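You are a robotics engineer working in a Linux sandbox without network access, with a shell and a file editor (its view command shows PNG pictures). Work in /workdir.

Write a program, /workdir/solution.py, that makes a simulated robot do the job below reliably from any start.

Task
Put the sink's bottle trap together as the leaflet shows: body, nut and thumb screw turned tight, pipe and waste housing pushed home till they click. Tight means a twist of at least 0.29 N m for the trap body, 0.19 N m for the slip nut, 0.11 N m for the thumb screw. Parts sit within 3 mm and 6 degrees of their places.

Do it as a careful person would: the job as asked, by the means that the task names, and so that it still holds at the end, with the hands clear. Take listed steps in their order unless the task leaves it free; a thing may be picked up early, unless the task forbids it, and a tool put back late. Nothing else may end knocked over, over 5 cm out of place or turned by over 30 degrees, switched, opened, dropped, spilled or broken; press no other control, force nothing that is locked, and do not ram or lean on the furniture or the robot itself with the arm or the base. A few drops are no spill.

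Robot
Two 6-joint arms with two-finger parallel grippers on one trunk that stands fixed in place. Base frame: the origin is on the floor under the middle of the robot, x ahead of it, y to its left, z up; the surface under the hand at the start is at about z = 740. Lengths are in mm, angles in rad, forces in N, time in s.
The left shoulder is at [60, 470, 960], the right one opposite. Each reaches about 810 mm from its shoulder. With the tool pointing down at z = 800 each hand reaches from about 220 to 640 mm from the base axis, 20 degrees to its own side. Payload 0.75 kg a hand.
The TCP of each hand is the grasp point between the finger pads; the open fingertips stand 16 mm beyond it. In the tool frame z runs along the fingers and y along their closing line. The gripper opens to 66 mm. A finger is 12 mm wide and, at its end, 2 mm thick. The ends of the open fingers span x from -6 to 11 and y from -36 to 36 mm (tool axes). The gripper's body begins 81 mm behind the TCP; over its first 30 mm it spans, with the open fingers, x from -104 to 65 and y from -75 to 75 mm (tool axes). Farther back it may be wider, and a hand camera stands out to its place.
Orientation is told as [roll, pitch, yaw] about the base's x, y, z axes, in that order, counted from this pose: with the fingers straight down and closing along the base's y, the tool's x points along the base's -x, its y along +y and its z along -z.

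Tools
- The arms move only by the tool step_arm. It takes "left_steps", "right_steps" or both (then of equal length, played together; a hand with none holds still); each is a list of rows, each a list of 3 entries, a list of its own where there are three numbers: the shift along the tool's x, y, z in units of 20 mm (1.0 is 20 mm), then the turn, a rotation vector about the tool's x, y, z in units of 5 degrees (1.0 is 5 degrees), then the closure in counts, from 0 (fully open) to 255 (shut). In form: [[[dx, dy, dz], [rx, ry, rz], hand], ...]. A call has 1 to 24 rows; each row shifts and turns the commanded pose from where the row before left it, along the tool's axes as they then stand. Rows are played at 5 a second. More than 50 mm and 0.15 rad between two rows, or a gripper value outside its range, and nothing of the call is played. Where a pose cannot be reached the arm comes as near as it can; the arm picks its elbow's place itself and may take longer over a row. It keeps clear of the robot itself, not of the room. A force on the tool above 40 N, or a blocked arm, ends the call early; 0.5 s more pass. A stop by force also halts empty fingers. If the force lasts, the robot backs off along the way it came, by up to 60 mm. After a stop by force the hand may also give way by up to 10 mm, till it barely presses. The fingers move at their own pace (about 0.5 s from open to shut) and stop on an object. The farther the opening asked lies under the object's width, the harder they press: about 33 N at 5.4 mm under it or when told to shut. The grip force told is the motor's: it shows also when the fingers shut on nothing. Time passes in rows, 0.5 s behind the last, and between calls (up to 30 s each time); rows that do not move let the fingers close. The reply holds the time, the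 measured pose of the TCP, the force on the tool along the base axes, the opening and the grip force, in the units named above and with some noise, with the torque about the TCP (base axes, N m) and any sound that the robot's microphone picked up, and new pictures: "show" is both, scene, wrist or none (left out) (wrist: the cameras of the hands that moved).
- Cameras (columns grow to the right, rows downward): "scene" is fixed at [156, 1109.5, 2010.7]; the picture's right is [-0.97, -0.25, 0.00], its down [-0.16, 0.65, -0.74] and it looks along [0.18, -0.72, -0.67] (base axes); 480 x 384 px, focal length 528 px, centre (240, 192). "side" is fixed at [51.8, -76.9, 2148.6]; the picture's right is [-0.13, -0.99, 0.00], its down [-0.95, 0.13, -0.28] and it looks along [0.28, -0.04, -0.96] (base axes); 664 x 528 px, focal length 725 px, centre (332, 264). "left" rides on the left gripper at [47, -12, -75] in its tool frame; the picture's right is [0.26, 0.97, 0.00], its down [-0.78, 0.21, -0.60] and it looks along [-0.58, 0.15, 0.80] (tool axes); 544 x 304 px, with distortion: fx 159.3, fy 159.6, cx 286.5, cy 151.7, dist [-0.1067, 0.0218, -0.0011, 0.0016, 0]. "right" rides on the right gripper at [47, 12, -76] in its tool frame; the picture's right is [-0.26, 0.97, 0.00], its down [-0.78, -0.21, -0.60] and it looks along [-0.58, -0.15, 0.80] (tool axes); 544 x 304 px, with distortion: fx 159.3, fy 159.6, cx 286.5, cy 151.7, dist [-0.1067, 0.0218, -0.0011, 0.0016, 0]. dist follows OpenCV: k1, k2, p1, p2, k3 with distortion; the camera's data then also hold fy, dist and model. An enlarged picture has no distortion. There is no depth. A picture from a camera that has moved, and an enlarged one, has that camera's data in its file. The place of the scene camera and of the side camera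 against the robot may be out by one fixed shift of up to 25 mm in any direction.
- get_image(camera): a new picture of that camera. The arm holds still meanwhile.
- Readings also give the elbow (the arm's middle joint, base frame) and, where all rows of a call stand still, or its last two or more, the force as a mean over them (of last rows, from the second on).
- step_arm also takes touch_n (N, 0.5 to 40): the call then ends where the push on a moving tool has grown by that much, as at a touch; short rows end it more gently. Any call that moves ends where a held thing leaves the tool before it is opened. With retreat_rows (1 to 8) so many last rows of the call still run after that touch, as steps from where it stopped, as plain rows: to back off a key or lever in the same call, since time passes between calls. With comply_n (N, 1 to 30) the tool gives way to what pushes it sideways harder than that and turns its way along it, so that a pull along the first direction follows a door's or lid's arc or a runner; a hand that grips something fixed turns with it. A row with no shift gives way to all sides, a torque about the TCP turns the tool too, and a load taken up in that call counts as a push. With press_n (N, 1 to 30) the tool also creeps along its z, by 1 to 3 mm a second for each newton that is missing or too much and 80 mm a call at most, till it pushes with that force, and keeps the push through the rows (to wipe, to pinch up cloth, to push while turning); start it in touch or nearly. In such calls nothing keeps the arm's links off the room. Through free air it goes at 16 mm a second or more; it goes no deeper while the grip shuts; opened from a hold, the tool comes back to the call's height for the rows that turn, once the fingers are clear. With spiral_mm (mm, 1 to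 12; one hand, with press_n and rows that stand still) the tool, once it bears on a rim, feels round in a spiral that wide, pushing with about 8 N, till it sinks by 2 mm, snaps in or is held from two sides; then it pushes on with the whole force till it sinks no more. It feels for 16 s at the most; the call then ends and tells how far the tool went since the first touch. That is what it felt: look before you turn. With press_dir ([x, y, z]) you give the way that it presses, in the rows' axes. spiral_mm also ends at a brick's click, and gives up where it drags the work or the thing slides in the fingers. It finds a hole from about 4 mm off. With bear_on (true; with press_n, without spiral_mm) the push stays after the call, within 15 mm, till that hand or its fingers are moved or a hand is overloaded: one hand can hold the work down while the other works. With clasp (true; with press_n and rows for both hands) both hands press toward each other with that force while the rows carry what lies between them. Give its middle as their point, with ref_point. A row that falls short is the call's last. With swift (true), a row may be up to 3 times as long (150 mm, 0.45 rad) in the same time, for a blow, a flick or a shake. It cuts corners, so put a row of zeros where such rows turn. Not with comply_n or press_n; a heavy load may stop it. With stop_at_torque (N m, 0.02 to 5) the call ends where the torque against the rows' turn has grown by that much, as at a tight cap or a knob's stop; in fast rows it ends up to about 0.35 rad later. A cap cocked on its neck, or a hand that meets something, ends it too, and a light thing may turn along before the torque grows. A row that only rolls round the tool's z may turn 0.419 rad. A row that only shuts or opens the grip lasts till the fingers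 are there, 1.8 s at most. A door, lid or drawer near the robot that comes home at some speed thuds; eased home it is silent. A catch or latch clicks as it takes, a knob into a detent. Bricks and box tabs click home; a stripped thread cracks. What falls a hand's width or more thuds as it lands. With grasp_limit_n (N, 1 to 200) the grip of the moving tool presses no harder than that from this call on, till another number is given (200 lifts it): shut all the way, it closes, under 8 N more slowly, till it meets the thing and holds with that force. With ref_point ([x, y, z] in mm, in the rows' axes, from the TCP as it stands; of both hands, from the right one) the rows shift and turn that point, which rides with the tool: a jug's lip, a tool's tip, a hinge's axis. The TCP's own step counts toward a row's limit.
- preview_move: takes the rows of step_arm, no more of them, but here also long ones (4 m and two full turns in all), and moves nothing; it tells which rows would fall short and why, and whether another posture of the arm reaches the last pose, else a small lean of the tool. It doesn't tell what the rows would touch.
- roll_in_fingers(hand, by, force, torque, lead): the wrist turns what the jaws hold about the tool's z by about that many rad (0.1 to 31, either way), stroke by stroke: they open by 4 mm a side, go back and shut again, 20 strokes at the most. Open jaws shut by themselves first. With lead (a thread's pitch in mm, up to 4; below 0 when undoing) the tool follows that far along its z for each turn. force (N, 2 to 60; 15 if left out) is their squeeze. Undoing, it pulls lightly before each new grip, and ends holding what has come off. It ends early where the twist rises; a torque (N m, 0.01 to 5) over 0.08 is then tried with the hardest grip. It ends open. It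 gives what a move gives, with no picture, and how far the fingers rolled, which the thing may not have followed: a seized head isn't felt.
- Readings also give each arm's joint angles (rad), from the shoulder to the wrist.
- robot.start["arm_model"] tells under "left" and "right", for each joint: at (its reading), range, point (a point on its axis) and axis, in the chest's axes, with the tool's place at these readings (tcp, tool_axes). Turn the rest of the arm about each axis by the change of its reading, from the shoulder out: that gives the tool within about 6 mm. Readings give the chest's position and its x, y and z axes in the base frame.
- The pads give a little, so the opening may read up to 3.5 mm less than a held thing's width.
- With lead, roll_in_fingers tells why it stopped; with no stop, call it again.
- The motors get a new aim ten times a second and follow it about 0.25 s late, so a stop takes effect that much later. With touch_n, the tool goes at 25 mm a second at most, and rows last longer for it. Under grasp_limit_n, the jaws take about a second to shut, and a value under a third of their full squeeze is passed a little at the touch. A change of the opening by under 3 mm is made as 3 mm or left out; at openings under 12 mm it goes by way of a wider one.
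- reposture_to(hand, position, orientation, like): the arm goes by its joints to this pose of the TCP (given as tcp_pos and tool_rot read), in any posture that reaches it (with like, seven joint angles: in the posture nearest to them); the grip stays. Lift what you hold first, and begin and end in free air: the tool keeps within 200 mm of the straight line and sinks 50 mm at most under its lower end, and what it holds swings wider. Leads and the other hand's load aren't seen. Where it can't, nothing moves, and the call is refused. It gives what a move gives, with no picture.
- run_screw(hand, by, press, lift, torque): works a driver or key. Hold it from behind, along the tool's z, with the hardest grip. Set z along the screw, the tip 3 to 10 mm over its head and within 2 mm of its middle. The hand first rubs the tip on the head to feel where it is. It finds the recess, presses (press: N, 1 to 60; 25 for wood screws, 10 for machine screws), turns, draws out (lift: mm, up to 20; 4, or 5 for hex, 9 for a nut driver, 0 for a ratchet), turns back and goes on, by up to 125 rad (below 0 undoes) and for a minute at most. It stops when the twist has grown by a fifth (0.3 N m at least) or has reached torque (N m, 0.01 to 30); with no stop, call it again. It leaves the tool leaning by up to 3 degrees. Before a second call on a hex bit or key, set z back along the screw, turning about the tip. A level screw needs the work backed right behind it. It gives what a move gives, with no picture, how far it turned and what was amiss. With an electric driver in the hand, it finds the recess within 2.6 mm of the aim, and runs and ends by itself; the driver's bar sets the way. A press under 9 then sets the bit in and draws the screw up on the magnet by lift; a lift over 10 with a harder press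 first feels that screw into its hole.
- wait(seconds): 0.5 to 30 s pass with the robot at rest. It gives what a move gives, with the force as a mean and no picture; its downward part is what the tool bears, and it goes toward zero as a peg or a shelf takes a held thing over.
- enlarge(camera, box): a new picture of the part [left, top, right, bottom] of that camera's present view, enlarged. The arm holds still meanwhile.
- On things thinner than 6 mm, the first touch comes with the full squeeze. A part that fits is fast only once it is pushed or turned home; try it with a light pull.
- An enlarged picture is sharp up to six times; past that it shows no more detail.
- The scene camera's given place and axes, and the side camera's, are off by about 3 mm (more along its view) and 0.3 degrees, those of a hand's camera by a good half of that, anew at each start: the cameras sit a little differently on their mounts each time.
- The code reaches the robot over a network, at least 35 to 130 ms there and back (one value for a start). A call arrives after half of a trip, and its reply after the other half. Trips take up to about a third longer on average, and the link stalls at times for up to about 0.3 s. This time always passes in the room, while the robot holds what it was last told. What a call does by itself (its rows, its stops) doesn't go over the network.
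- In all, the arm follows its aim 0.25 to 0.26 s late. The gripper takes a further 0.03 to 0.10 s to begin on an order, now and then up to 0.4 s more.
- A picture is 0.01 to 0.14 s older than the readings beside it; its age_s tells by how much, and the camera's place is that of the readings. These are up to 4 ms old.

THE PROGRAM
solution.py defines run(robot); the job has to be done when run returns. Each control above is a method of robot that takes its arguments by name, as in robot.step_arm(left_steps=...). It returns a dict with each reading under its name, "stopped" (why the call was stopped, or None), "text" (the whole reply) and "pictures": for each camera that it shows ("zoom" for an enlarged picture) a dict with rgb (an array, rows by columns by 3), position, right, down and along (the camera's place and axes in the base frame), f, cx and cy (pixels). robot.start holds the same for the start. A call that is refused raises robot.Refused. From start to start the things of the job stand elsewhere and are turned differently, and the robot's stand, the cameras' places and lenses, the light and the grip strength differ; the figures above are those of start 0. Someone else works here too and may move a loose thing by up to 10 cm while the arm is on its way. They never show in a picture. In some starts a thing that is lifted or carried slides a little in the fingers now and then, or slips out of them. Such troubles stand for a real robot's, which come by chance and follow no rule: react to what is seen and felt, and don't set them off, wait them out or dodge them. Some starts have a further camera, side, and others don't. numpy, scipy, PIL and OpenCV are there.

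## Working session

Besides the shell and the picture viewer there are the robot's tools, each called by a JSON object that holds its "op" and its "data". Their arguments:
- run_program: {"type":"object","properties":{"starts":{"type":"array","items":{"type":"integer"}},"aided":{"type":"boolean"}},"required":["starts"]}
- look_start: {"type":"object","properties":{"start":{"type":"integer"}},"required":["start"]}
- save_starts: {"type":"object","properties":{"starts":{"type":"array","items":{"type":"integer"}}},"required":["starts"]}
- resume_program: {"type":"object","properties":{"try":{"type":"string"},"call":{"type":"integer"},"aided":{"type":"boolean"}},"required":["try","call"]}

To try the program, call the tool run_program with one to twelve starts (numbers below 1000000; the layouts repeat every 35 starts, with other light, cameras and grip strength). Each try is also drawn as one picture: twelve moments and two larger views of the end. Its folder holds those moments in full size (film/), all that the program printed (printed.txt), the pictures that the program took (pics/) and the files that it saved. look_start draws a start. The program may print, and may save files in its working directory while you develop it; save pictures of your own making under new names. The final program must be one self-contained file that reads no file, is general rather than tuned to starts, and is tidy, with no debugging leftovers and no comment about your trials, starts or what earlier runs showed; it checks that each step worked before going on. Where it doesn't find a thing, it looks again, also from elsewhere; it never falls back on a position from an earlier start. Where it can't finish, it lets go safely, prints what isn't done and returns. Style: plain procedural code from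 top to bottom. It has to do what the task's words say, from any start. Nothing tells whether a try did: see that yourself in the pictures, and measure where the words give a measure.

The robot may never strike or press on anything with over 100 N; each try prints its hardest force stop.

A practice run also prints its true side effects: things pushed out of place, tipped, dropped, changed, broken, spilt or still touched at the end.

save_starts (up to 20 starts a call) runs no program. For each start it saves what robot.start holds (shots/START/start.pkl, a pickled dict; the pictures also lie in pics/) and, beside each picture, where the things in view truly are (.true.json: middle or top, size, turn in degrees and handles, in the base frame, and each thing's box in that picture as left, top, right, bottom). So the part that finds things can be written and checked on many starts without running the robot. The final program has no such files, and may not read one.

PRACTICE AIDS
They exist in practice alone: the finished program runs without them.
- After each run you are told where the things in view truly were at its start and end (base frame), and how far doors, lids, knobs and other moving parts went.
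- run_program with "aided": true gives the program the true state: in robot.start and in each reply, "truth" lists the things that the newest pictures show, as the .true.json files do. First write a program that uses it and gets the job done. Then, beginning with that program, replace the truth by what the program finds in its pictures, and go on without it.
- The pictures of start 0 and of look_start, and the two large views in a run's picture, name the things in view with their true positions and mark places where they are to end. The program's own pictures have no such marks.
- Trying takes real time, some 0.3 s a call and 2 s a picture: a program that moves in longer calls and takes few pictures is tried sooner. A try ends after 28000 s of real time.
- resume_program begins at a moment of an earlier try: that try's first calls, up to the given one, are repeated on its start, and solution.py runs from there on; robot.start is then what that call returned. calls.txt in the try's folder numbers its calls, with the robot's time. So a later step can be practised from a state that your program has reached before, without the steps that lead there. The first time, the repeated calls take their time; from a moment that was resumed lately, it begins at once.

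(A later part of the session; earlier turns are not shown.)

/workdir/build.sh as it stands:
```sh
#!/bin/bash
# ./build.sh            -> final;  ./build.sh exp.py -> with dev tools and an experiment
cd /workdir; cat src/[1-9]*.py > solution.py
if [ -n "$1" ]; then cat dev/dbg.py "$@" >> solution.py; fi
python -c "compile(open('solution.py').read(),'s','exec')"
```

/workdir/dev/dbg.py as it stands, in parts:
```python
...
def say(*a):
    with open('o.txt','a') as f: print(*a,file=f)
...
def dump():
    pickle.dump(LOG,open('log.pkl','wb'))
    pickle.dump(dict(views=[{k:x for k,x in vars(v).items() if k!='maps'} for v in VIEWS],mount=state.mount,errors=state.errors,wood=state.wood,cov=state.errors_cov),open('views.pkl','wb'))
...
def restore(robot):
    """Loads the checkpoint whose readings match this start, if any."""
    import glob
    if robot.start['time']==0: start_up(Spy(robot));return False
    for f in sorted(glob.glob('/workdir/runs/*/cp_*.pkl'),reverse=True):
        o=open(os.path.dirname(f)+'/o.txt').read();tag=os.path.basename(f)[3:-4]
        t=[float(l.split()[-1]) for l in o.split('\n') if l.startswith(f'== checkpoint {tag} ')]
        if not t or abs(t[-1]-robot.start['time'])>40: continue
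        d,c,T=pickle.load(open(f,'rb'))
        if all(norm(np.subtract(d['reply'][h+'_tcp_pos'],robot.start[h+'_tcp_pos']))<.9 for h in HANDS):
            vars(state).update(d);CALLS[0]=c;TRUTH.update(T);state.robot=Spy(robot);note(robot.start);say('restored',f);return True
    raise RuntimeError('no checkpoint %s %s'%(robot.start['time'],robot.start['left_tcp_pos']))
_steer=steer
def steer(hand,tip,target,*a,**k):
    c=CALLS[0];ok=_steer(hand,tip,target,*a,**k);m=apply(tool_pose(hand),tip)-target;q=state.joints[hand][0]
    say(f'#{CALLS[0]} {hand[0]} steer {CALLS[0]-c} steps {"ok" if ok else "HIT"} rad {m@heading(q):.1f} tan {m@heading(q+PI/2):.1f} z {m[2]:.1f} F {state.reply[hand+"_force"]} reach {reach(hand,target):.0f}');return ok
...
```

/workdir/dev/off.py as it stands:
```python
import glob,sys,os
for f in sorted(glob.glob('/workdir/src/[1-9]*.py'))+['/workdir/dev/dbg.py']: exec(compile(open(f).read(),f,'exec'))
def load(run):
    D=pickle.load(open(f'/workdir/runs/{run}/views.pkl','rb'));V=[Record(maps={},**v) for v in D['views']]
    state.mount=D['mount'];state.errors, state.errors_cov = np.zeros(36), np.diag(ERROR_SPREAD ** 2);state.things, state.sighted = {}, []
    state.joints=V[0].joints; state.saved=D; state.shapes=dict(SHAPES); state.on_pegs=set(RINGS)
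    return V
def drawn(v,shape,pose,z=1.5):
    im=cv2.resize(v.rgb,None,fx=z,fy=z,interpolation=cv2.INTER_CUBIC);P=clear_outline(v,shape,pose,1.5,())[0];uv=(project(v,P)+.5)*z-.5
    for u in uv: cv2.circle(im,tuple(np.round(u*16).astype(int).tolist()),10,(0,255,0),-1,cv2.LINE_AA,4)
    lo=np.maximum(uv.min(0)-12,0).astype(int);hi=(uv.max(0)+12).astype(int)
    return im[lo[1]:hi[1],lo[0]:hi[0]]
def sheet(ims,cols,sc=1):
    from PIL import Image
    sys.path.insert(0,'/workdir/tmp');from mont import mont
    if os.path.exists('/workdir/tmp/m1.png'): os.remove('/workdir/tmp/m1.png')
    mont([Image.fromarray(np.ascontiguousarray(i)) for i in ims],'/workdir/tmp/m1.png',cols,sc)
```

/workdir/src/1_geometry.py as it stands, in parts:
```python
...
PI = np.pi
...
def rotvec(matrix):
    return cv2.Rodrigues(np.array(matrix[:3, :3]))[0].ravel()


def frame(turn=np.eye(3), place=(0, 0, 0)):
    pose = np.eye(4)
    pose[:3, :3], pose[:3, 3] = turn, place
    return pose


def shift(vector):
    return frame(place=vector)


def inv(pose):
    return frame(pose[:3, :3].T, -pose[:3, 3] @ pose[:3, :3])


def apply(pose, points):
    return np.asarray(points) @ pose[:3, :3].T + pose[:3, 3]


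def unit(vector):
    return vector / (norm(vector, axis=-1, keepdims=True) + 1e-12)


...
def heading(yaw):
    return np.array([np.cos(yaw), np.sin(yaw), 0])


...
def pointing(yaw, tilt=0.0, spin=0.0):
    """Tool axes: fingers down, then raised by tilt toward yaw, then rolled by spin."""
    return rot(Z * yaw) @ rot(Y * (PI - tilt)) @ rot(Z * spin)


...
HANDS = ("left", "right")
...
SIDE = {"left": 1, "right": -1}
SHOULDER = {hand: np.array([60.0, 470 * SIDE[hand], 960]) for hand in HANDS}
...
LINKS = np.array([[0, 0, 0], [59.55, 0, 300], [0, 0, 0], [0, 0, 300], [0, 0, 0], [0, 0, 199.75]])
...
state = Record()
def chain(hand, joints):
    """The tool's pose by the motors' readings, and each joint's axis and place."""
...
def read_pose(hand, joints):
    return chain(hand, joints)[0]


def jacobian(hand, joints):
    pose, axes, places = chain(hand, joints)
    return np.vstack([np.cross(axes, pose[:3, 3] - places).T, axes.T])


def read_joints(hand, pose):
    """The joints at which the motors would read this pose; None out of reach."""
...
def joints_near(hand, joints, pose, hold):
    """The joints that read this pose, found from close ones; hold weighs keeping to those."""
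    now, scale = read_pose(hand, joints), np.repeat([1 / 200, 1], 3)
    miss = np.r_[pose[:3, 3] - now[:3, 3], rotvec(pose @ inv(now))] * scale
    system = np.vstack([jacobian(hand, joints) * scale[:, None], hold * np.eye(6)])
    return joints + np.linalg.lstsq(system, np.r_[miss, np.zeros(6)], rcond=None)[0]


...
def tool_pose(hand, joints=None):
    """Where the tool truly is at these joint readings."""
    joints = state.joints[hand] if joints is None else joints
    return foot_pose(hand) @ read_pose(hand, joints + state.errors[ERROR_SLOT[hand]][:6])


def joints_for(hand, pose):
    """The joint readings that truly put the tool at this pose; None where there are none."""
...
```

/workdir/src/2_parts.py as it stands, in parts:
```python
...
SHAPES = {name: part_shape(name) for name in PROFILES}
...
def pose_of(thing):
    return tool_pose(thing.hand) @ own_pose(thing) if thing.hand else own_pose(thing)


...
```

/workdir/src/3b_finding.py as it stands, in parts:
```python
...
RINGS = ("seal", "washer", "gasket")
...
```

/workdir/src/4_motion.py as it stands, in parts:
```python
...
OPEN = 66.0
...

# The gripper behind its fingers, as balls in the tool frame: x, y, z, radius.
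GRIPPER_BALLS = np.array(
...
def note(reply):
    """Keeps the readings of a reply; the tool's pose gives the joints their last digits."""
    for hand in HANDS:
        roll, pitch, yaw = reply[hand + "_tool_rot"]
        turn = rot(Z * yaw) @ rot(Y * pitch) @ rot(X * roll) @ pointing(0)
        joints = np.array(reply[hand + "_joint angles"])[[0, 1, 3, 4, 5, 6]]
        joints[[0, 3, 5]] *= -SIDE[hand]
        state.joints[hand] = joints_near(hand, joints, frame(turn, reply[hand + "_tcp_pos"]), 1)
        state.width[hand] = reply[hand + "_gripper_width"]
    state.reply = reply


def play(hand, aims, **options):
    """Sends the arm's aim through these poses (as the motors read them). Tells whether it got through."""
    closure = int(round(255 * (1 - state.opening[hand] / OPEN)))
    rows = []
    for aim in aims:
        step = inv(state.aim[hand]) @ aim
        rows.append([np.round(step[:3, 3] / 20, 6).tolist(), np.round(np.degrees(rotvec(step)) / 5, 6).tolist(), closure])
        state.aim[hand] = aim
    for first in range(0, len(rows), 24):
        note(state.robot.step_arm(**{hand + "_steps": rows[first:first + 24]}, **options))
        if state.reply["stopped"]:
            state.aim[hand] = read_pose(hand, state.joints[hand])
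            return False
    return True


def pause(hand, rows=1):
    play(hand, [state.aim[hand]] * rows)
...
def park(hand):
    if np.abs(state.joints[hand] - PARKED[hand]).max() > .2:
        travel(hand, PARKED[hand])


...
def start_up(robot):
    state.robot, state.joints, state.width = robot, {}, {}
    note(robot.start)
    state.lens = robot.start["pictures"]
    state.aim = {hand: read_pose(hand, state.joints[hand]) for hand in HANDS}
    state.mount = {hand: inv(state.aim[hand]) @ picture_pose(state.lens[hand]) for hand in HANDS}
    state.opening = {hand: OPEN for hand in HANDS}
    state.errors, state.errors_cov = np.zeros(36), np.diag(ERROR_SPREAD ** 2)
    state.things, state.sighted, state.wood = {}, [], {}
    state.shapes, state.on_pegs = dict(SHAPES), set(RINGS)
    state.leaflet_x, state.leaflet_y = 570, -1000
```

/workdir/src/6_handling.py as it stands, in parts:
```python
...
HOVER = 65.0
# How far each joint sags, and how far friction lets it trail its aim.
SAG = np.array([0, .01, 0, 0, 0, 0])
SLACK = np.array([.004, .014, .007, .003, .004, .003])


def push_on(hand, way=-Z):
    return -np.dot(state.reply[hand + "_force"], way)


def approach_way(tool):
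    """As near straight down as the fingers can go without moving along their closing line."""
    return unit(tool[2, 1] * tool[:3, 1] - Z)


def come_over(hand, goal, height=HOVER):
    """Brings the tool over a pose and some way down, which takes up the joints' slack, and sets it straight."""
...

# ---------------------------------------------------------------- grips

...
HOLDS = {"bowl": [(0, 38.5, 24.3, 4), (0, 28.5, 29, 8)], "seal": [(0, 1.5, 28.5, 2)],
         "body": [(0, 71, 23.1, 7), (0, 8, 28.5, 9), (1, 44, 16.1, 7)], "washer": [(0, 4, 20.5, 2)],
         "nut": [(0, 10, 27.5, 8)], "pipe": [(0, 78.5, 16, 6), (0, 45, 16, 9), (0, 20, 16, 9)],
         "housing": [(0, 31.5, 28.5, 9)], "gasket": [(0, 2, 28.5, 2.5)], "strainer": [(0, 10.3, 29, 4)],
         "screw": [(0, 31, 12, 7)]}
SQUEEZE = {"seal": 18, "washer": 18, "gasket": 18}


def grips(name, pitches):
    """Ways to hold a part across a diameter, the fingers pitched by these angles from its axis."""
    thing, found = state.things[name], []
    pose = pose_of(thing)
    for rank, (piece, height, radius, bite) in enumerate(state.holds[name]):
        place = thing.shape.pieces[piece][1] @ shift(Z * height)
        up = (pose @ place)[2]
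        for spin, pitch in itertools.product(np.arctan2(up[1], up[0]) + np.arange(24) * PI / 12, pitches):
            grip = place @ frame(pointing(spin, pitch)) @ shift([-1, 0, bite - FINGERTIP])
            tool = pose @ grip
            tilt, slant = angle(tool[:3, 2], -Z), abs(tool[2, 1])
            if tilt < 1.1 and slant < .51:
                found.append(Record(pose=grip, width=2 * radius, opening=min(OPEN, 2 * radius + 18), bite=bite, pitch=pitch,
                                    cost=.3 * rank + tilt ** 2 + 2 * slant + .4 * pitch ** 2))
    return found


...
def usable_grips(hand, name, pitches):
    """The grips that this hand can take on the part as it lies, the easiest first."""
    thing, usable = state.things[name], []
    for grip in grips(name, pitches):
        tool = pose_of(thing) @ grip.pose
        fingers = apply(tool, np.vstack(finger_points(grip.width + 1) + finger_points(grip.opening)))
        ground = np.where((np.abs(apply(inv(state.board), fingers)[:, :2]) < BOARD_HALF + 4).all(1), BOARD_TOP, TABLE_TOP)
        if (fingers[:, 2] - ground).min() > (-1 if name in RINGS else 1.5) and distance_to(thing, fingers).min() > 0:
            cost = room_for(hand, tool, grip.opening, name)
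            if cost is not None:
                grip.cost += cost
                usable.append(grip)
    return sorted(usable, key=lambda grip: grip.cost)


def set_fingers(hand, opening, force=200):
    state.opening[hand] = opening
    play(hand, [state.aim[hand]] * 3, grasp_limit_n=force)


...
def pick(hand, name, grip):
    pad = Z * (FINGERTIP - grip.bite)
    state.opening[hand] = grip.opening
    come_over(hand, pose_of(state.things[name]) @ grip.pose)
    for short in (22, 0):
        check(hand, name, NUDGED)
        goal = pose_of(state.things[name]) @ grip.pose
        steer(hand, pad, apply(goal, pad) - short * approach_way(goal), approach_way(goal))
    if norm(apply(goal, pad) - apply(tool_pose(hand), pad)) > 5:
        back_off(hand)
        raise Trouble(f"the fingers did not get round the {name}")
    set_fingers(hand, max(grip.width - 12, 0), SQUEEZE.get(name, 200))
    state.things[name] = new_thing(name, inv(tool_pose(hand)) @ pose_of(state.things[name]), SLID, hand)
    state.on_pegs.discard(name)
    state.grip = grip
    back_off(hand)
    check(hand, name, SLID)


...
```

View /workdir/start0/pics/000_side.png

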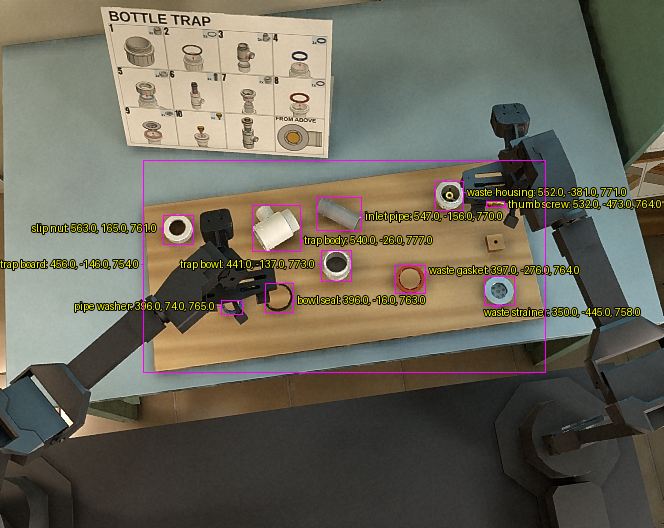

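```bash
cd /workdir; cat tmp/d1.py; ls runs; sed -n 1,140p runs/022_start0/moves.txt | cut -c1-150
```

```text
exec(open('/workdir/dev/off.py').read())
L=pickle.load(open(f'/workdir/runs/{sys.argv[1]}/log.pkl','rb'))
from PIL import Image,ImageDraw
W=1400;im=Image.new('RGB',(W,900),'white');d=ImageDraw.Draw(im)
lag=np.array([l['q']-read_joints(l['hand'],l['aim']) for l in L])*1e3
tau=np.array([jacobian(l['hand'],l['q']).T@np.r_[l['F']/1e3,l['M']] for l in L])
for k,j in enumerate((0,1,2,4)):
    a,b=np.polyfit(tau[:,j],lag[:,j],1);y0=110+225*k;d.line([(0,y0),(W,y0)],fill='gray');print(j,a,b,tau[:,j].std())
    for g in(-10,10,20): d.line([(0,y0-g*3.5),(W,y0-g*3.5)],fill='#ddd')
    d.line([(i*W/len(L),y0-3.5*x) for i,x in enumerate(lag[:,j])],fill='blue');d.line([(i*W/len(L),y0-3.5*(a*x)) for i,x in enumerate(tau[:,j])],fill='red');d.text((2,y0-100),f'q{j+1} lag blue, tau*{a:.1f} red',fill='black')
im.save('/workdir/tmp/m1.png')
002_start0
003_start0
004_start0
005_start0
006_start0
006_start14
007_start14
008_start0
008_start14
008_start9
009_start0
010_start0
011_start0
012_start0
012_start9
013_start1
014_start12
014_start16
014_start17
014_start4
014_start7
014_start8
015_start0
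015_start4
015_start8
016_start0
017_start0
018_start0
019_start0
020_start0
021_start0
022_start0
1  r 9 r216.6 t-49.2 z1122.0 F 5 2 3.4 Mz -0.11 w 66.0 0.0 q6 0.01 lag 6 -4 3 5 -8 7 
2  l 19 r217.2 t59.9 z1121.2 F 6 -1 5.1 Mz 0.09 w 66.0 0.1 q6 0.03 lag 30 3 1 -23 -3 29 
3  l 11 r396.1 t187.6 z924.3 F -7 -0 -0.7 Mz -0.05 w 66.0 0.0 q6 0.02 lag 3 4 15 -25 -5 18 
4  l 4 r399.8 t187.7 z899.4 F 1 -0 2.7 Mz -0.01 w 66.0 0.0 q6 0.02 lag 4 3 -2 -28 4 19 
5  l 1 r399.4 t187.8 z897.1 F 0 -0 3.3 Mz -0.04 w 66.0 0.2 q6 0.02 lag 4 4 0 -28 2 19 
6  l 1 r399.8 t187.7 z895.3 F 0 1 2.6 Mz -0.06 w 66.0 0.0 q6 0.02 lag 4 5 -1 -28 2 19 
7  l 1 r399.5 t188.0 z894.2 F -0 -0 2.6 Mz -0.07 w 66.0 0.1 q6 0.02 lag 4 4 -1 -28 4 18 
8  l 1 r399.9 t187.7 z893.1 F 1 0 2.8 Mz -0.02 w 66.0 0.0 q6 0.02 lag 4 5 -3 -28 4 18 
9  l 1 r399.9 t187.7 z891.3 F 1 0 3.9 Mz -0.05 w 66.0 0.0 q6 0.02 lag 4 4 -1 -28 2 18 
10  l 1 r399.6 t187.7 z889.1 F 0 1 3.4 Mz -0.08 w 66.0 0.0 q6 0.02 lag 4 5 -1 -28 1 18 
11  l 1 r399.1 t187.9 z887.3 F 1 0 2.5 Mz -0.07 w 66.0 0.0 q6 0.02 lag 4 4 2 -28 0 19 
12  l 1 r399.2 t187.8 z886.5 F 1 0 2.4 Mz -0.02 w 66.0 0.1 q6 0.02 lag 4 4 0 -28 3 19 
13  l 1 r399.6 t187.7 z885.6 F 1 0 2.6 Mz -0.03 w 66.0 0.1 q6 0.02 lag 4 4 -2 -28 5 19 
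14  l 1 r399.9 t187.8 z884.6 F 1 0 4.0 Mz -0.03 w 66.0 0.0 q6 0.02 lag 4 4 -4 -28 7 19 
15  l 1 r399.4 t187.7 z882.5 F 1 -0 3.5 Mz -0.02 w 66.0 0.0 q6 0.02 lag 3 3 0 -28 3 19 
16  l 1 r399.8 t187.7 z880.8 F -0 0 3.0 Mz 0.0 w 66.0 0.1 q6 0.02 lag 4 5 -2 -28 3 18 
17  l 1 r400.0 t188.0 z879.1 F -0 -0 2.6 Mz 0.01 w 66.0 0.1 q6 0.02 lag 4 6 -3 -28 4 18 
18  l 1 r399.6 t187.5 z877.8 F 1 0 3.5 Mz -0.05 w 66.0 0.1 q6 0.02 lag 4 4 -2 -30 3 18 
19  l 1 r400.2 t187.8 z876.1 F 1 -0 2.3 Mz -0.04 w 66.0 0.1 q6 0.02 lag 4 6 -3 -29 3 19 
20  l 1 r400.2 t187.6 z875.0 F -0 -0 2.9 Mz -0.05 w 66.0 0.1 q6 0.02 lag 4 6 -5 -30 5 18 
21  l 1 r400.1 t187.8 z873.2 F 1 -1 3.2 Mz -0.02 w 66.0 0.0 q6 0.02 lag 4 6 -3 -29 3 19 
22  l 1 r399.9 t187.8 z871.7 F 1 1 2.1 Mz 0.0 w 66.0 0.1 q6 0.02 lag 4 4 -2 -29 2 19 
23  l 1 r399.6 t187.6 z870.5 F 1 1 2.7 Mz -0.05 w 66.0 0.1 q6 0.02 lag 4 3 0 -30 1 19 
24  l 1 r399.5 t187.4 z868.4 F -0 1 2.2 Mz -0.03 w 66.0 0.0 q6 0.02 lag 3 5 -1 -30 2 19 
25  l 1 r399.8 t187.5 z867.7 F -0 -0 2.1 Mz -0.02 w 66.0 0.0 q6 0.02 lag 4 4 -3 -30 4 19 
26  l 1 r399.5 t187.5 z866.0 F 2 -1 3.3 Mz 0.03 w 66.0 0.1 q6 0.02 lag 3 3 0 -30 2 19 
27  l 1 r399.5 t187.7 z864.1 F 1 -0 3.7 Mz 0.02 w 66.0 0.1 q6 0.02 lag 4 5 -1 -30 3 18 
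28  l 1 r399.7 t187.8 z862.5 F 1 1 3.5 Mz -0.01 w 66.0 0.2 q6 0.02 lag 4 5 -2 -30 3 19 
29  l 1 r400.2 t187.9 z860.7 F 2 0 3.2 Mz -0.05 w 66.0 0.1 q6 0.02 lag 4 7 -4 -30 3 19 
30  l 1 r399.6 t187.7 z859.8 F 1 0 3.2 Mz -0.07 w 66.0 0.0 q6 0.02 lag 4 4 -1 -30 3 19 
31  l 1 r400.1 t187.6 z858.2 F 1 1 3.6 Mz -0.02 w 66.0 0.0 q6 0.02 lag 4 5 -3 -30 3 19 
32  l 1 r399.3 t187.8 z856.3 F 1 0 3.3 Mz -0.01 w 66.0 0.0 q6 0.02 lag 4 4 1 -30 1 19 
33  l 1 r399.5 t187.6 z854.8 F 2 1 3.3 Mz -0.02 w 66.0 0.1 q6 0.02 lag 3 5 0 -30 1 19 
34  l 1 r398.9 t187.6 z853.4 F 0 1 3.1 Mz -0.02 w 66.0 0.0 q6 0.02 lag 3 3 1 -30 2 19 
35  l 1 r399.2 t187.4 z851.1 F -1 -0 1.3 Mz -0.03 w 66.0 0.1 q6 0.02 lag 3 6 0 -31 1 19 
36  l 1 r399.7 t187.4 z850.7 F 0 0 2.8 Mz -0.04 w 66.0 0.0 q6 0.02 lag 3 4 -1 -31 2 18 
37  l 1 r400.0 t187.6 z848.8 F 1 0 3.1 Mz 0.0 w 66.0 0.0 q6 0.02 lag 4 6 -2 -30 2 19 
38  l 1 r400.1 t187.5 z847.0 F -0 -0 2.9 Mz 0.04 w 66.0 0.1 q6 0.02 lag 3 7 -3 -31 2 19 
39  l 1 r399.6 t187.4 z846.1 F 1 -0 2.3 Mz -0.03 w 66.0 0.0 q6 0.02 lag 3 4 -1 -31 2 19 
40  l 1 r399.8 t187.4 z844.3 F 0 1 1.9 Mz -0.05 w 66.0 0.1 q6 0.02 lag 3 6 -2 -31 2 18 
41  l 1 r400.1 t187.4 z842.5 F 0 -0 3.8 Mz -0.02 w 66.0 0.0 q6 0.02 lag 3 7 -3 -31 1 18 
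42  l 1 r399.6 t187.4 z841.0 F 1 1 2.7 Mz 0.02 w 66.0 0.0 q6 0.02 lag 3 6 -1 -31 1 18 
43  l 1 r399.1 t187.6 z839.4 F 2 0 2.9 Mz -0.01 w 66.0 0.1 q6 0.02 lag 3 5 1 -31 0 18 
44  l 1 r399.2 t187.3 z838.2 F 0 -0 3.1 Mz -0.01 w 66.0 0.1 q6 0.02 lag 3 4 1 -31 0 18 
45  l 1 r399.5 t187.3 z836.7 F 1 0 2.7 Mz 0.02 w 66.0 0.0 q6 0.02 lag 3 5 -1 -31 1 18 
46  l 1 r399.7 t187.3 z834.9 F 1 -0 3.0 Mz -0.02 w 66.0 0.0 q6 0.02 lag 3 6 -1 -31 0 18 
47  l 1 r399.7 t187.3 z834.1 F 0 1 3.0 Mz -0.01 w 66.0 0.1 q6 0.02 lag 3 5 -2 -31 3 18 
48  l 1 r400.1 t187.2 z832.2 F 1 0 3.3 Mz 0.03 w 66.0 0.1 q6 0.02 lag 3 7 -3 -31 2 18 
49  l 1 r400.3 t187.2 z830.5 F 1 0 3.0 Mz 0.01 w 66.0 0.2 q6 0.02 lag 3 8 -4 -31 2 18 
50  l 1 r399.5 t187.2 z829.3 F 1 1 3.4 Mz 0.02 w 66.0 0.1 q6 0.02 lag 3 5 -1 -31 1 19 
51  l 1 r399.5 t187.0 z827.9 F 0 1 3.1 Mz 0.02 w 66.0 0.0 q6 0.02 lag 3 5 -1 -32 2 19 
52  l 1 r399.6 t187.1 z826.4 F 1 -0 2.7 Mz 0.0 w 66.0 0.1 q6 0.02 lag 3 5 -2 -32 3 19 
53  l 1 r399.8 t187.1 z825.2 F 1 1 2.1 Mz 0.03 w 66.0 0.1 q6 0.02 lag 3 5 -3 -32 3 19 
54  l 1 r400.4 t187.1 z823.5 F 1 1 3.7 Mz -0.02 w 66.0 0.1 q6 0.02 lag 3 6 -4 -32 2 19 
55  l 1 r400.2 t187.1 z823.4 F 1 0 2.4 Mz 0.05 w 66.0 0.0 q6 0.02 lag 3 6 -4 -32 2 19 
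56  l 1 r400.1 t187.0 z823.2 F 1 0 3.1 Mz 0.03 w 66.0 0.0 q6 0.02 lag 3 7 -3 -32 2 19 
57  l 1 r400.0 t186.9 z823.0 F 1 -1 2.5 Mz 0.03 w 66.0 0.1 q6 0.02 lag 3 7 -3 -33 2 19 
58  l 1 r399.8 t187.0 z823.0 F 0 1 2.9 Mz -0.01 w 66.0 0.0 q6 0.02 lag 3 7 -2 -33 2 19 
59  l 1 r399.7 t186.7 z822.6 F 1 0 2.9 Mz 0.01 w 66.0 0.0 q6 0.02 lag 2 7 -2 -34 0 19 
60  l 1 r399.5 t186.7 z822.4 F 1 -1 3.5 Mz 0.01 w 66.0 0.1 q6 0.02 lag 2 8 -2 -33 1 19 
61  l 1 r398.1 t186.6 z822.5 F 2 0 -1.0 Mz 0.01 w 66.0 0.1 q6 0.02 lag 2 16 1 -33 -3 19 
62  l 1 r395.6 t186.3 z822.5 F 3 1 -3.0 Mz 0.04 w 66.0 0.1 q6 0.02 lag 2 24 5 -34 -3 18 
63  l 1 r393.9 t186.2 z823.7 F 2 0 -3.9 Mz 0.05 w 66.0 0.0 q6 0.02 lag 2 29 8 -33 -3 19 
64  l 1 r392.8 t186.3 z826.2 F 1 0 -5.4 Mz 0.06 w 66.0 0.0 q6 0.02 lag 2 31 11 -33 -5 19 
65  l 1 r391.7 t186.1 z830.6 F -0 1 -4.9 Mz 0.0 w 66.0 0.0 q6 0.02 lag 2 28 14 -33 -3 19 
66  l 1 r392.1 t185.7 z834.9 F 0 0 -5.3 Mz -0.03 w 66.0 0.1 q6 0.02 lag 1 28 14 -33 -2 18 
67  l 1 r392.5 t185.6 z839.0 F 0 0 -4.9 Mz 0.06 w 66.0 0.1 q6 0.02 lag 1 28 13 -33 -2 19 
68  l 1 r392.4 t185.6 z842.3 F -0 -0 -4.8 Mz -0.01 w 66.0 0.0 q6 0.02 lag 1 28 14 -33 -4 19 
69  l 1 r392.5 t185.4 z846.4 F 1 1 -4.3 Mz 0.01 w 66.0 0.1 q6 0.02 lag 1 28 15 -33 -4 19 
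70  l 1 r393.3 t185.5 z850.9 F 0 0 -5.0 Mz 0.04 w 66.0 0.0 q6 0.02 lag 1 29 11 -33 -1 19 
71  l 1 r393.6 t185.7 z854.0 F -1 -1 -4.4 Mz 0.01 w 66.0 0.1 q6 0.02 lag 2 31 11 -33 -3 19 
72  l 1 r393.5 t185.6 z858.3 F 2 -0 -4.7 Mz 0.02 w 66.0 0.0 q6 0.02 lag 2 29 13 -33 -5 19 
73  l 7 r475.8 t188.0 z922.1 F -10 0 -1.3 Mz -0.04 w 66.0 0.0 q6 0.02 lag 2 4 22 -26 -9 17 
74  l 4 r479.8 t188.5 z897.6 F 1 -1 1.9 Mz -0.09 w 66.0 0.0 q6 0.02 lag 3 5 0 -26 -1 16 
75  l 1 r480.1 t188.6 z895.8 F 1 -0 2.5 Mz -0.04 w 66.0 0.1 q6 0.02 lag 3 6 -1 -26 0 16 
76  l 1 r479.5 t188.5 z894.0 F 2 1 2.1 Mz -0.07 w 66.0 0.1 q6 0.02 lag 3 5 3 -26 -3 16 
77  l 1 r479.8 t188.3 z892.5 F 0 0 3.0 Mz -0.06 w 66.0 0.0 q6 0.02 lag 3 5 1 -26 -3 16 
78  l 1 r479.3 t188.4 z891.3 F 1 0 3.6 Mz -0.09 w 66.0 0.2 q6 0.02 lag 3 4 3 -26 -3 16 
79  l 1 r479.5 t188.3 z890.0 F 0 0 2.8 Mz -0.03 w 66.0 0.0 q6 0.02 lag 3 4 2 -26 -2 16 
80  l 1 r479.1 t188.4 z887.6 F 1 0 2.7 Mz -0.06 w 66.0 0.1 q6 0.02 lag 3 5 4 -26 -3 16 
81  l 1 r479.4 t188.5 z887.2 F 1 2 2.7 Mz -0.03 w 66.0 0.0 q6 0.02 lag 3 3 3 -26 -2 15 
82  l 1 r479.7 t188.6 z885.2 F 1 0 2.7 Mz -0.03 w 66.0 0.0 q6 0.02 lag 3 5 2 -25 -3 15 
83  l 1 r479.2 t188.7 z884.1 F 2 0 3.6 Mz -0.05 w 66.0 0.2 q6 0.02 lag 3 3 4 -25 -2 15 
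84  l 1 r479.8 t188.6 z882.6 F 0 1 2.8 Mz -0.06 w 66.0 0.1 q6 0.02 lag 3 4 2 -25 -3 15 
85  l 1 r479.6 t188.6 z881.0 F -0 0 3.2 Mz -0.07 w 66.0 0.1 q6 0.02 lag 3 5 0 -25 0 15 
86  l 1 r480.3 t188.7 z880.1 F 1 -1 2.8 Mz -0.05 w 66.0 0.1 q6 0.02 lag 3 5 -1 -24 -1 15 
87  l 1 r479.4 t188.7 z877.7 F 2 0 2.2 Mz -0.09 w 66.0 0.0 q6 0.02 lag 2 4 4 -24 -4 15 
88  l 1 r479.6 t188.7 z875.5 F 1 -0 3.0 Mz -0.07 w 66.0 0.1 q6 0.02 lag 2 6 2 -24 -4 15 
89  l 1 r479.6 t188.7 z874.5 F 1 -1 2.4 Mz -0.02 w 66.0 0.0 q6 0.02 lag 3 5 2 -24 -3 15 
90  l 1 r479.7 t188.8 z873.5 F 1 -1 2.9 Mz -0.06 w 66.0 0.0 q6 0.02 lag 3 5 0 -24 -1 15 
91  l 1 r479.0 t188.7 z871.5 F 2 -0 3.0 Mz -0.08 w 66.0 0.1 q6 0.01 lag 3 3 5 -25 -5 15 
92  l 1 r479.3 t188.6 z870.4 F 0 -0 2.6 Mz -0.1 w 66.0 0.0 q6 0.01 lag 2 3 4 -25 -4 14 
93  l 1 r479.5 t188.7 z869.0 F 0 0 2.1 Mz -0.04 w 66.0 0.0 q6 0.01 lag 3 4 2 -25 -2 14 
94  l 1 r479.9 t188.7 z867.2 F 0 -0 2.3 Mz -0.06 w 66.0 0.1 q6 0.01 lag 3 6 0 -25 -3 14 
95  l 1 r480.2 t188.7 z864.8 F 1 1 2.1 Mz -0.06 w 66.0 0.1 q6 0.01 lag 3 8 0 -25 -4 14 
96  l 1 r480.2 t188.5 z863.8 F 2 0 3.2 Mz -0.01 w 66.0 0.0 q6 0.01 lag 2 7 -1 -25 -3 14 
97  l 1 r480.3 t188.5 z862.8 F 2 1 3.3 Mz -0.04 w 66.0 0.1 q6 0.01 lag 2 7 -2 -25 -1 14 
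98  l 1 r479.7 t188.7 z860.8 F 0 -0 2.6 Mz -0.03 w 66.0 0.1 q6 0.01 lag 2 6 2 -25 -4 14 
99  l 1 r480.1 t188.5 z859.6 F 1 1 2.8 Mz -0.06 w 66.0 0.1 q6 0.01 lag 2 6 0 -25 -3 14 
100  l 1 r480.0 t188.7 z858.7 F 1 0 2.9 Mz -0.03 w 66.0 0.0 q6 0.01 lag 2 6 -1 -25 -1 14 
101  l 1 r480.0 t188.6 z857.0 F 2 0 3.2 Mz -0.04 w 66.0 0.1 q6 0.01 lag 2 6 -1 -25 -2 14 
102  l 1 r479.7 t188.5 z855.6 F 1 -0 3.2 Mz -0.03 w 66.0 0.1 q6 0.01 lag 2 4 1 -25 -3 14 
103  l 1 r479.1 t188.6 z854.1 F 2 -0 2.9 Mz -0.01 w 66.0 0.1 q6 0.01 lag 2 3 4 -25 -3 14 
104  l 1 r478.8 t188.4 z852.8 F 1 0 2.9 Mz -0.02 w 66.0 0.0 q6 0.01 lag 2 2 5 -25 -3 14 
105  l 1 r478.8 t188.7 z851.5 F 1 0 3.0 Mz -0.04 w 66.0 0.1 q6 0.01 lag 2 2 5 -25 -3 14 
106  l 1 r478.3 t188.4 z848.3 F -1 0 2.6 Mz -0.06 w 66.0 0.0 q6 0.01 lag 2 5 5 -25 -2 14 
107  l 1 r479.3 t188.7 z847.8 F 0 -0 2.4 Mz -0.03 w 66.0 0.0 q6 0.01 lag 2 4 3 -25 -3 14 
108  l 1 r479.1 t188.5 z846.7 F 1 0 2.6 Mz -0.02 w 66.0 0.1 q6 0.01 lag 2 3 4 -25 -3 14 
109  l 1 r479.4 t188.5 z845.5 F 1 0 3.7 Mz -0.06 w 66.0 0.1 q6 0.01 lag 2 3 2 -25 -2 14 
110  l 1 r479.4 t188.5 z844.2 F 2 0 3.3 Mz -0.02 w 66.0 0.0 q6 0.01 lag 2 2 3 -25 -2 14 
111  l 1 r479.1 t188.5 z842.2 F 1 0 2.6 Mz -0.04 w 66.0 0.1 q6 0.01 lag 2 4 2 -26 -1 14 
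112  l 1 r479.1 t188.6 z840.8 F 1 0 3.4 Mz -0.08 w 66.0 0.0 q6 0.01 lag 3 3 3 -26 -2 14 
113  l 1 r479.1 t188.6 z840.0 F 1 0 3.3 Mz -0.05 w 66.0 0.0 q6 0.01 lag 3 2 2 -26 0 14 
114  l 1 r479.0 t188.3 z838.1 F 1 0 2.6 Mz -0.02 w 66.0 0.0 q6 0.01 lag 2 2 4 -26 -3 14 
115  l 1 r479.2 t188.2 z836.2 F 1 0 2.4 Mz 0.03 w 66.0 0.1 q6 0.01 lag 2 3 3 -26 -3 14 
116  l 1 r479.4 t188.4 z834.5 F 1 0 2.9 Mz -0.07 w 66.0 0.0 q6 0.01 lag 2 4 3 -26 -4 14 
117  l 1 r479.5 t188.3 z832.4 F -0 -0 2.7 Mz 0.0 w 66.0 0.0 q6 0.01 lag 2 5 2 -26 -4 14 
118  l 1 r479.6 t188.2 z831.5 F 1 -0 2.3 Mz -0.03 w 66.0 0.0 q6 0.01 lag 2 4 2 -26 -3 14 
119  l 1 r479.6 t188.3 z829.9 F 2 0 2.8 Mz -0.03 w 66.0 0.0 q6 0.01 lag 2 5 0 -26 -2 14 
120  l 1 r479.4 t188.2 z828.7 F 1 1 3.3 Mz -0.07 w 66.0 0.0 q6 0.01 lag 2 4 1 -26 -2 14 
121  l 1 r479.4 t188.0 z827.5 F 1 1 3.0 Mz -0.04 w 66.0 0.2 q6 0.01 lag 1 4 1 -26 -1 14 
122  l 1 r479.4 t188.2 z826.1 F 1 0 2.9 Mz -0.02 w 66.0 0.1 q6 0.01 lag 2 3 1 -26 -1 14 
123  l 1 r479.1 t188.3 z824.8 F 1 0 4.0 Mz 0.01 w 66.0 0.1 q6 0.01 lag 2 3 2 -26 0 14 
124  l 1 r479.0 t188.1 z822.6 F 2 0 2.5 Mz -0.03 w 66.0 0.0 q6 0.01 lag 2 3 3 -26 -3 14 
125  l 1 r479.0 t188.1 z822.4 F 1 1 2.6 Mz 0.0 w 66.0 0.1 q6 0.01 lag 2 3 4 -26 -4 14 
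126  l 1 r478.9 t188.1 z822.2 F -0 0 2.6 Mz -0.03 w 66.0 0.0 q6 0.01 lag 1 4 4 -26 -4 14 
127  l 1 r478.8 t188.2 z822.0 F 1 0 2.0 Mz -0.04 w 66.0 0.1 q6 0.01 lag 2 4 4 -26 -4 14 
128  l 1 r478.6 t188.2 z821.9 F 0 1 2.5 Mz -0.02 w 66.0 0.0 q6 0.01 lag 2 4 5 -26 -4 14 
129  l 1 r478.4 t188.1 z821.7 F 0 0 2.1 Mz -0.03 w 66.0 0.0 q6 0.01 lag 1 4 6 -26 -4 14 
130  l 1 r478.4 t188.1 z821.5 F 1 -0 3.0 Mz -0.02 w 66.0 0.0 q6 0.01 lag 2 4 5 -26 -4 14 
131  l 1 r476.8 t188.0 z821.4 F -0 0 0.8 Mz -0.05 w 66.0 0.0 q6 0.01 lag 1 11 9 -26 -6 14 
132  l 1 r474.8 t187.9 z821.4 F -1 -1 -2.3 Mz -0.02 w 66.0 0.1 q6 0.01 lag 1 18 11 -26 -6 14 
133  l 1 r472.9 t187.7 z821.8 F -1 0 -3.0 Mz -0.06 w 66.0 0.0 q6 0.01 lag 1 24 15 -26 -6 14 
134  l 1 r471.8 t187.6 z822.6 F -1 -1 -4.1 Mz -0.02 w 66.0 0.1 q6 0.01 lag 1 30 16 -26 -5 14 
135  l 1 r472.4 t187.5 z826.1 F 0 1 -4.0 Mz -0.04 w 66.0 0.2 q6 0.01 lag 1 33 12 -26 -3 14 
136  l 1 r472.7 t187.3 z829.5 F -0 1 -4.8 Mz -0.03 w 66.0 0.1 q6 0.01 lag 0 34 13 -26 -6 14 
137  l 1 r472.5 t187.5 z833.7 F 1 -1 -4.8 Mz 0.02 w 66.0 0.1 q6 0.01 lag 1 33 13 -26 -4 14 
138  l 1 r472.7 t187.5 z837.1 F 1 1 -4.8 Mz -0.03 w 66.0 0.1 q6 0.01 lag 1 34 14 -27 -6 14 
139  l 1 r472.1 t187.4 z842.0 F 0 -0 -4.5 Mz 0.0 w 66.0 0.0 q6 0.01 lag 1 30 17 -26 -5 14 
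140  l 1 r471.7 t187.3 z844.9 F -0 -0 -4.2 Mz -0.02 w 66.0 0.1 q6 0.01 lag 1 30 21 -26 -9 14 
```

```bash
cd /workdir; export OMP_NUM_THREADS=1; cat dev/off.py; cat > tmp/d2.py <<'E'
exec(open('/workdir/dev/off.py').read())
L=pickle.load(open(f'/workdir/runs/022_start0/log.pkl','rb'))
lag=np.array([l['q']-read_joints(l['hand'],l['aim']) for l in L])*1e3
tau=np.array([jacobian(l['hand'],l['q']).T@np.r_[l['F']/1e3,l['M']] for l in L])
idx=[i for i,l in enumerate(L) if l['n']==4]
for i in idx:
    d=slice(i+20,i+50);u=slice(i+62,i+69)
    print(L[i]['hand'],'down lag',lag[d].mean(0).round(1),'tau',tau[d].mean(0).round(2),'| up-down lag',(lag[u].mean(0)-lag[d].mean(0)).round(1),'tau',(tau[u].mean(0)-tau[d].mean(0)).round(2),'sd',tau[d].std(0).round(2))
E
python tmp/d2.py; grep -h steer runs/0{16,17,18,19,20,21}*/o.txt | cut -c1-110 | head -50
```

```text
import glob,sys,os
for f in sorted(glob.glob('/workdir/src/[1-9]*.py'))+['/workdir/dev/dbg.py']: exec(compile(open(f).read(),f,'exec'))
def load(run):
    D=pickle.load(open(f'/workdir/runs/{run}/views.pkl','rb'));V=[Record(maps={},**v) for v in D['views']]
    state.mount=D['mount'];state.errors, state.errors_cov = np.zeros(36), np.diag(ERROR_SPREAD ** 2);state.things, state.sighted = {}, []
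    state.joints=V[0].joints; state.saved=D; state.shapes=dict(SHAPES); state.on_pegs=set(RINGS)
    return V
def drawn(v,shape,pose,z=1.5):
    im=cv2.resize(v.rgb,None,fx=z,fy=z,interpolation=cv2.INTER_CUBIC);P=clear_outline(v,shape,pose,1.5,())[0];uv=(project(v,P)+.5)*z-.5
    for u in uv: cv2.circle(im,tuple(np.round(u*16).astype(int).tolist()),10,(0,255,0),-1,cv2.LINE_AA,4)
    lo=np.maximum(uv.min(0)-12,0).astype(int);hi=(uv.max(0)+12).astype(int)
    return im[lo[1]:hi[1],lo[0]:hi[0]]
def sheet(ims,cols,sc=1):
    from PIL import Image
    sys.path.insert(0,'/workdir/tmp');from mont import mont
    if os.path.exists('/workdir/tmp/m1.png'): os.remove('/workdir/tmp/m1.png')
    mont([Image.fromarray(np.ascontiguousarray(i)) for i in ims],'/workdir/tmp/m1.png',cols,sc)
left down lag [  3.2   5.1  -1.4 -30.6   1.8  18.5] tau [ 0.1  -1.17 -0.9   0.06 -0.06  0.01] | up-down lag [-1.8 23.5 14.5 -2.5 -4.9  0.3] tau [-0.05  2.94  1.85 -0.07 -0.1  -0.02] sd [0.18 0.25 0.32 0.08 0.13 0.03]
left down lag [  2.2   4.2   1.8 -25.5  -2.3  13.8] tau [ 0.06 -1.43 -1.03  0.05 -0.12  0.03] | up-down lag [-1.5 27.7 14.8 -0.7 -4.5  0.1] tau [-0.07  3.52  2.03 -0.04 -0.09 -0.01] sd [0.17 0.24 0.26 0.07 0.12 0.02]
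left down lag [  2.5   9.3  -1.9 -28.6   2.2   8.5] tau [ 0.02 -1.29 -0.62 -0.01  0.1  -0.  ] | up-down lag [-1.1 25.8 20.7  0.2 -6.  -0.2] tau [ 0.01  3.64  1.61  0.04 -0.41  0.02] sd [0.31 0.43 0.61 0.12 0.39 0.02]
right down lag [ 1.  -4.9 -6.  12.6  1.6 -4.6] tau [-0.03 -1.21 -1.03  0.01 -0.13  0.03] | up-down lag [ 0.6 22.8 14.3  0.5 -3.3 -0.2] tau [-0.03  2.98  2.16 -0.01  0.07 -0.  ] sd [0.22 0.24 0.35 0.08 0.15 0.03]
right down lag [ 0.5 -2.  -8.8 13.7  6.7 -4.7] tau [-0.03 -1.42 -1.1   0.03 -0.17  0.04] | up-down lag [ 0.2 26.6 16.   0.1 -3.6 -1.7] tau [0.03 3.58 2.41 0.02 0.17 0.  ] sd [0.23 0.33 0.38 0.08 0.18 0.02]
right down lag [  0.4   2.3 -12.9  11.9   9.2  -0.2] tau [-0.08 -1.63 -1.14 -0.02 -0.22 -0.02] | up-down lag [ 0.3 29.8 14.2 -0.1 -3.4  0.3] tau [-0.24  4.09  2.51 -0.09  0.21  0.02] sd [0.27 0.41 0.6  0.09 0.41 0.02]
#103 r steer 8 steps ok rad -0.9 tan 0.4 z -0.8 F [-1.7, -2.1, 2.8] reach 504
#114 r steer 10 steps ok rad 1.0 tan 0.8 z -0.5 F [0.6, 0.2, 3.3] reach 504
#133 r steer 11 steps HIT rad -0.5 tan 0.6 z 2.0 F [-4.1, -7.1, 6.4] reach 541
#150 l steer 8 steps ok rad 0.2 tan 0.4 z -0.1 F [-9.5, 15.2, 0.6] reach 592
#160 l steer 9 steps ok rad 0.5 tan -0.6 z -0.6 F [1.6, -2.8, 1.4] reach 592
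#153 l steer 10 steps ok rad 0.5 tan -0.3 z -0.8 F [-10.2, 15.6, 1.9] reach 592
#163 l steer 9 steps ok rad 0.4 tan -0.0 z -1.5 F [-10.1, 15.1, 2.1] reach 592
#153 l steer 10 steps ok rad 1.4 tan -0.5 z 0.5 F [-5.5, 9.0, 0.8] reach 592
#163 l steer 9 steps ok rad 0.5 tan -0.7 z -0.0 F [-5.3, 9.5, 2.0] reach 592
#152 l steer 10 steps ok rad -1.6 tan -0.3 z 0.2 F [-4.5, 5.3, 2.9] reach 521
#178 r steer 11 steps ok rad -1.3 tan 0.5 z -0.6 F [-5.4, -3.2, 2.4] reach 386
#203 l steer 11 steps ok rad 0.0 tan -0.4 z -1.0 F [4.3, -5.5, 0.0] reach 592
#151 r steer 10 steps ok rad -3.1 tan 1.1 z -0.1 F [-4.3, -1.9, 2.6] reach 386
#162 r steer 0 steps ok rad 4.6 tan 0.5 z -1.2 F [-0.9, 0.3, -0.6] reach 385
#186 l steer 13 steps ok rad 2.4 tan 0.2 z 0.5 F [-0.2, 0.7, 2.0] reach 520
#204 l steer 13 steps ok rad -0.4 tan -0.2 z 0.5 F [-1.0, 1.1, 2.2] reach 520
#221 l steer 11 steps ok rad -2.4 tan 0.7 z -1.5 F [-3.6, 5.6, 3.1] reach 521
#245 l steer 13 steps ok rad -0.3 tan 0.7 z -0.1 F [0.4, -0.6, 4.7] reach 520
#264 l steer 13 steps ok rad 1.3 tan -0.2 z 0.4 F [0.7, -1.1, 2.9] reach 521
#286 l steer 11 steps ok rad -2.1 tan 0.1 z -1.0 F [-4.1, 4.0, 3.6] reach 521
#304 l steer 12 steps ok rad 0.2 tan -0.3 z 0.4 F [0.3, -0.2, 2.4] reach 520
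#329 l steer 14 steps ok rad -0.1 tan 0.4 z 0.6 F [-2.7, 3.2, 5.1] reach 519
#347 l steer 11 steps ok rad 0.2 tan -0.4 z 0.4 F [-0.7, 1.1, 1.9] reach 593
#358 l steer 0 steps ok rad 1.3 tan -0.4 z -0.1 F [8.1, -11.4, 1.3] reach 592
#374 l steer 10 steps ok rad -1.6 tan 0.5 z -0.3 F [-10.3, 14.4, 2.9] reach 594
#392 l steer 7 steps HIT rad 1.1 tan 0.7 z 9.7 F [5.6, -7.3, 10.7] reach 593
```

```bash
cd /workdir; python - <<'E'
import re
p='src/4_motion.py';s=open(p).read()
s=s.replace('''        state.width[hand] = reply[hand + "_gripper_width"]
    state.reply = reply
''','''        state.width[hand] = reply[hand + "_gripper_width"]
    state.reply = reply


def note_sag(hand, weight):
    """Keeps track of how far the joints would rest from their aims if their motors did not strain."""
    joints, aim = state.joints[hand], state.aim[hand]
    aimed = joints_near(hand, joints_near(hand, joints, aim, .001), aim, .001)
    wrench = np.r_[np.array(state.reply[hand + "_force"]) / 1000, state.reply[hand + "_moment"]]
    state.sag[hand] += weight * (joints - aimed - GIVE * (wrench @ jacobian(hand, joints)) - state.sag[hand])
''')
s=s.replace('''            state.aim[hand] = read_pose(hand, state.joints[hand])
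            return False
    return True
''','''            state.aim[hand] = read_pose(hand, state.joints[hand])
            note_sag(hand, 1)
            return False
    note_sag(hand, .4)
    return True
''')
s=s.replace('''# The gripper behind its fingers''','''# How far each joint gives (rad for each N m), and how far friction lets it trail its aim.
GIVE = np.array([0, .0075, .007, 0, 0, 0])
SLACK = np.array([.001, .013, .0075, .001, .003, 0])

# The gripper behind its fingers''')
s=s.replace('''    state.opening = {hand: OPEN for hand in HANDS}
''','''    state.opening = {hand: OPEN for hand in HANDS}
    state.sag = {hand: np.zeros(6) for hand in HANDS}
''')
s=s.replace("state.shapes, state.on_pegs = dict(SHAPES), set(RINGS)","state.shapes, state.holds, state.on_pegs = dict(SHAPES), dict(HOLDS), set(RINGS)")
open(p,'w').write(s)

p='src/6_handling.py';s=open(p).read()
s=s.replace('''# How far each joint sags, and how far friction lets it trail its aim.
SAG = np.array([0, .01, 0, 0, 0, 0])
SLACK = np.array([.004, .014, .007, .003, .004, .003])
''','')
a=s.index('def steer(');b=s.index('# ---------------------------------------------------------------- grips')
s=s[:a]+'''def steer(hand, tip, target, way=-Z, bear=5, narrow=12):
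    """Brings a point of the tool to a target in short steps. Tells whether it got there before something
    pushed back by `bear` N.

    The elbow follows small corrections only the way it is already sliding. For one the other way it is swung
    through its slack and back, which is left out on the last `narrow` mm."""
    wrist = apply(tool_pose(hand), -LINKS[5]) + target - apply(tool_pose(hand), tip) - 12 * way
    flow = np.sign((wrist - SHOULDER[hand]) @ way)
    pushes, swings = [], 0
    for _ in range(70):
        miss = target - apply(tool_pose(hand), tip)
        if miss @ way < .6:
            return True
        _, axes, places = chain(hand, state.joints[hand])
        downstream = flow * unit(np.cross(way, axes[1]))
        ahead = miss @ downstream
        across = miss - (miss @ way) * way - ahead * downstream
        if miss @ way > narrow and (swings == 0 or ahead < -.7 and swings < 5):
            swing = flow * .022 * np.cross(axes[2], places[4] - places[2])
            correction = (ahead - 1) * downstream + .8 * across
            moves = [swing, swing + correction, swing + correction, swing / 2 + correction + way / 2, correction + way]
            swings += 1
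        else:
            step = np.clip(.35 * miss @ way, min(2, miss @ way), 8)
            moves = [step * way + np.clip(.6 * (ahead - .2), 0, .35 * step) * downstream + .7 * across]
        pushes.append(push_on(hand, way))
        if not play(hand, [shift(move) @ state.aim[hand] for move in moves]) or push_on(hand, way) > np.median(pushes) + bear:
            return False
    return False


def aim_for(hand, joints, force=0 * Z):
    """The aim that takes the arm on to these close joints, where it pushes with this force."""
    strain = GIVE * (force / 1000 @ jacobian(hand, joints)[:3]) + SLACK * np.clip((joints - state.joints[hand]) / .002, -1, 1)
    return read_pose(hand, joints - state.sag[hand] + strain)


def back_off(hand, distance=HOVER):
    """Draws the tool straight back the way it came, as far as the arm reaches."""
    tool = tool_pose(hand)
    heights = [height for height in (0, 1, 3, 6, 10, 15, *range(22, 200, 10)) if height < distance] + [distance]
    path = [joints_for(hand, shift(-approach_way(tool) * height) @ tool) for height in heights]
    play(hand, [aim_for(hand, joints) for joints in path if joints is not None])


'''+s[b:]
s=s.replace('''SQUEEZE = {"seal": 18, "washer": 18, "gasket": 18}
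''','''SQUEEZE = {"seal": 9, "washer": 9, "gasket": 9}
''')
s=s.replace('''        tool = pose_of(thing) @ grip.pose
        fingers =''','''        tool = pose_of(thing) @ grip.pose
        if name in state.on_pegs and np.abs(tool[:3, 1] @ state.board[:3, :2]).max() < .96:
            continue  # The pegs have ribs along the board's diagonals.
        fingers =''')
s=s.replace('''    set_fingers(hand, max(grip.width - 12, 0), SQUEEZE.get(name, 200))
''','''    set_fingers(hand, grip.width - 5, 3)
    set_fingers(hand, grip.width - 12, SQUEEZE.get(name, 200))
''')
s=s.replace('''    pose = pose_of(thing)
    set_fingers(hand, state.grip.opening)''','''    pose = pose_of(thing)
    if push_on(hand) > 4:
        play(hand, [aim_for(hand, state.joints[hand], -2 * Z)])
    set_fingers(hand, state.grip.opening)''')
open(p,'w').write(s)

p='dev/dbg.py';s=open(p).read()
s=s.replace("note(robot.start);say('restored',f);return True","note(robot.start);say('restored',f);vars(state).setdefault('sag',{h:np.zeros(6) for h in HANDS});return True")
open(p,'w').write(s)
E
cat > dev/e3.py <<'E'
def run(robot):
    try:
        restore(robot);park('right');park('left')
        state.leaflet_x=900;rng=np.random.default_rng(0)
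        for hand in HANDS:
            for r,tilt,z in ((380,0,775),(470,0,775),(540,0,775),(585,0,775),(500,0,860),(520,.5,790),(560,.9,800)):
                b=.35*SIDE[hand]
                goal=frame(pointing(b,tilt),SHOULDER[hand]*[1,1,0]+r*heading(b)+Z*z)
                come_over(hand,goal);goal=shift(np.r_[rng.normal(0,1.5,2),0])@goal
                steer(hand,0*Z,goal[:3,3]+22*Z);steer(hand,0*Z,goal[:3,3])
                back_off(hand,12);m=tool_pose(hand)[:3,3]-goal[:3,3];say('  back',r,tilt,z,np.r_[m@heading(b),m@heading(b+PI/2),m[2]].round(1),(rotvec(tool_pose(hand)@inv(goal))*1e3).round())
                back_off(hand,50)
            park(hand)
    except Exception: say(traceback.format_exc());print('EXC')
    finally: dump()
E
./build.sh dev/e3.py
```

```text
(no output)
```

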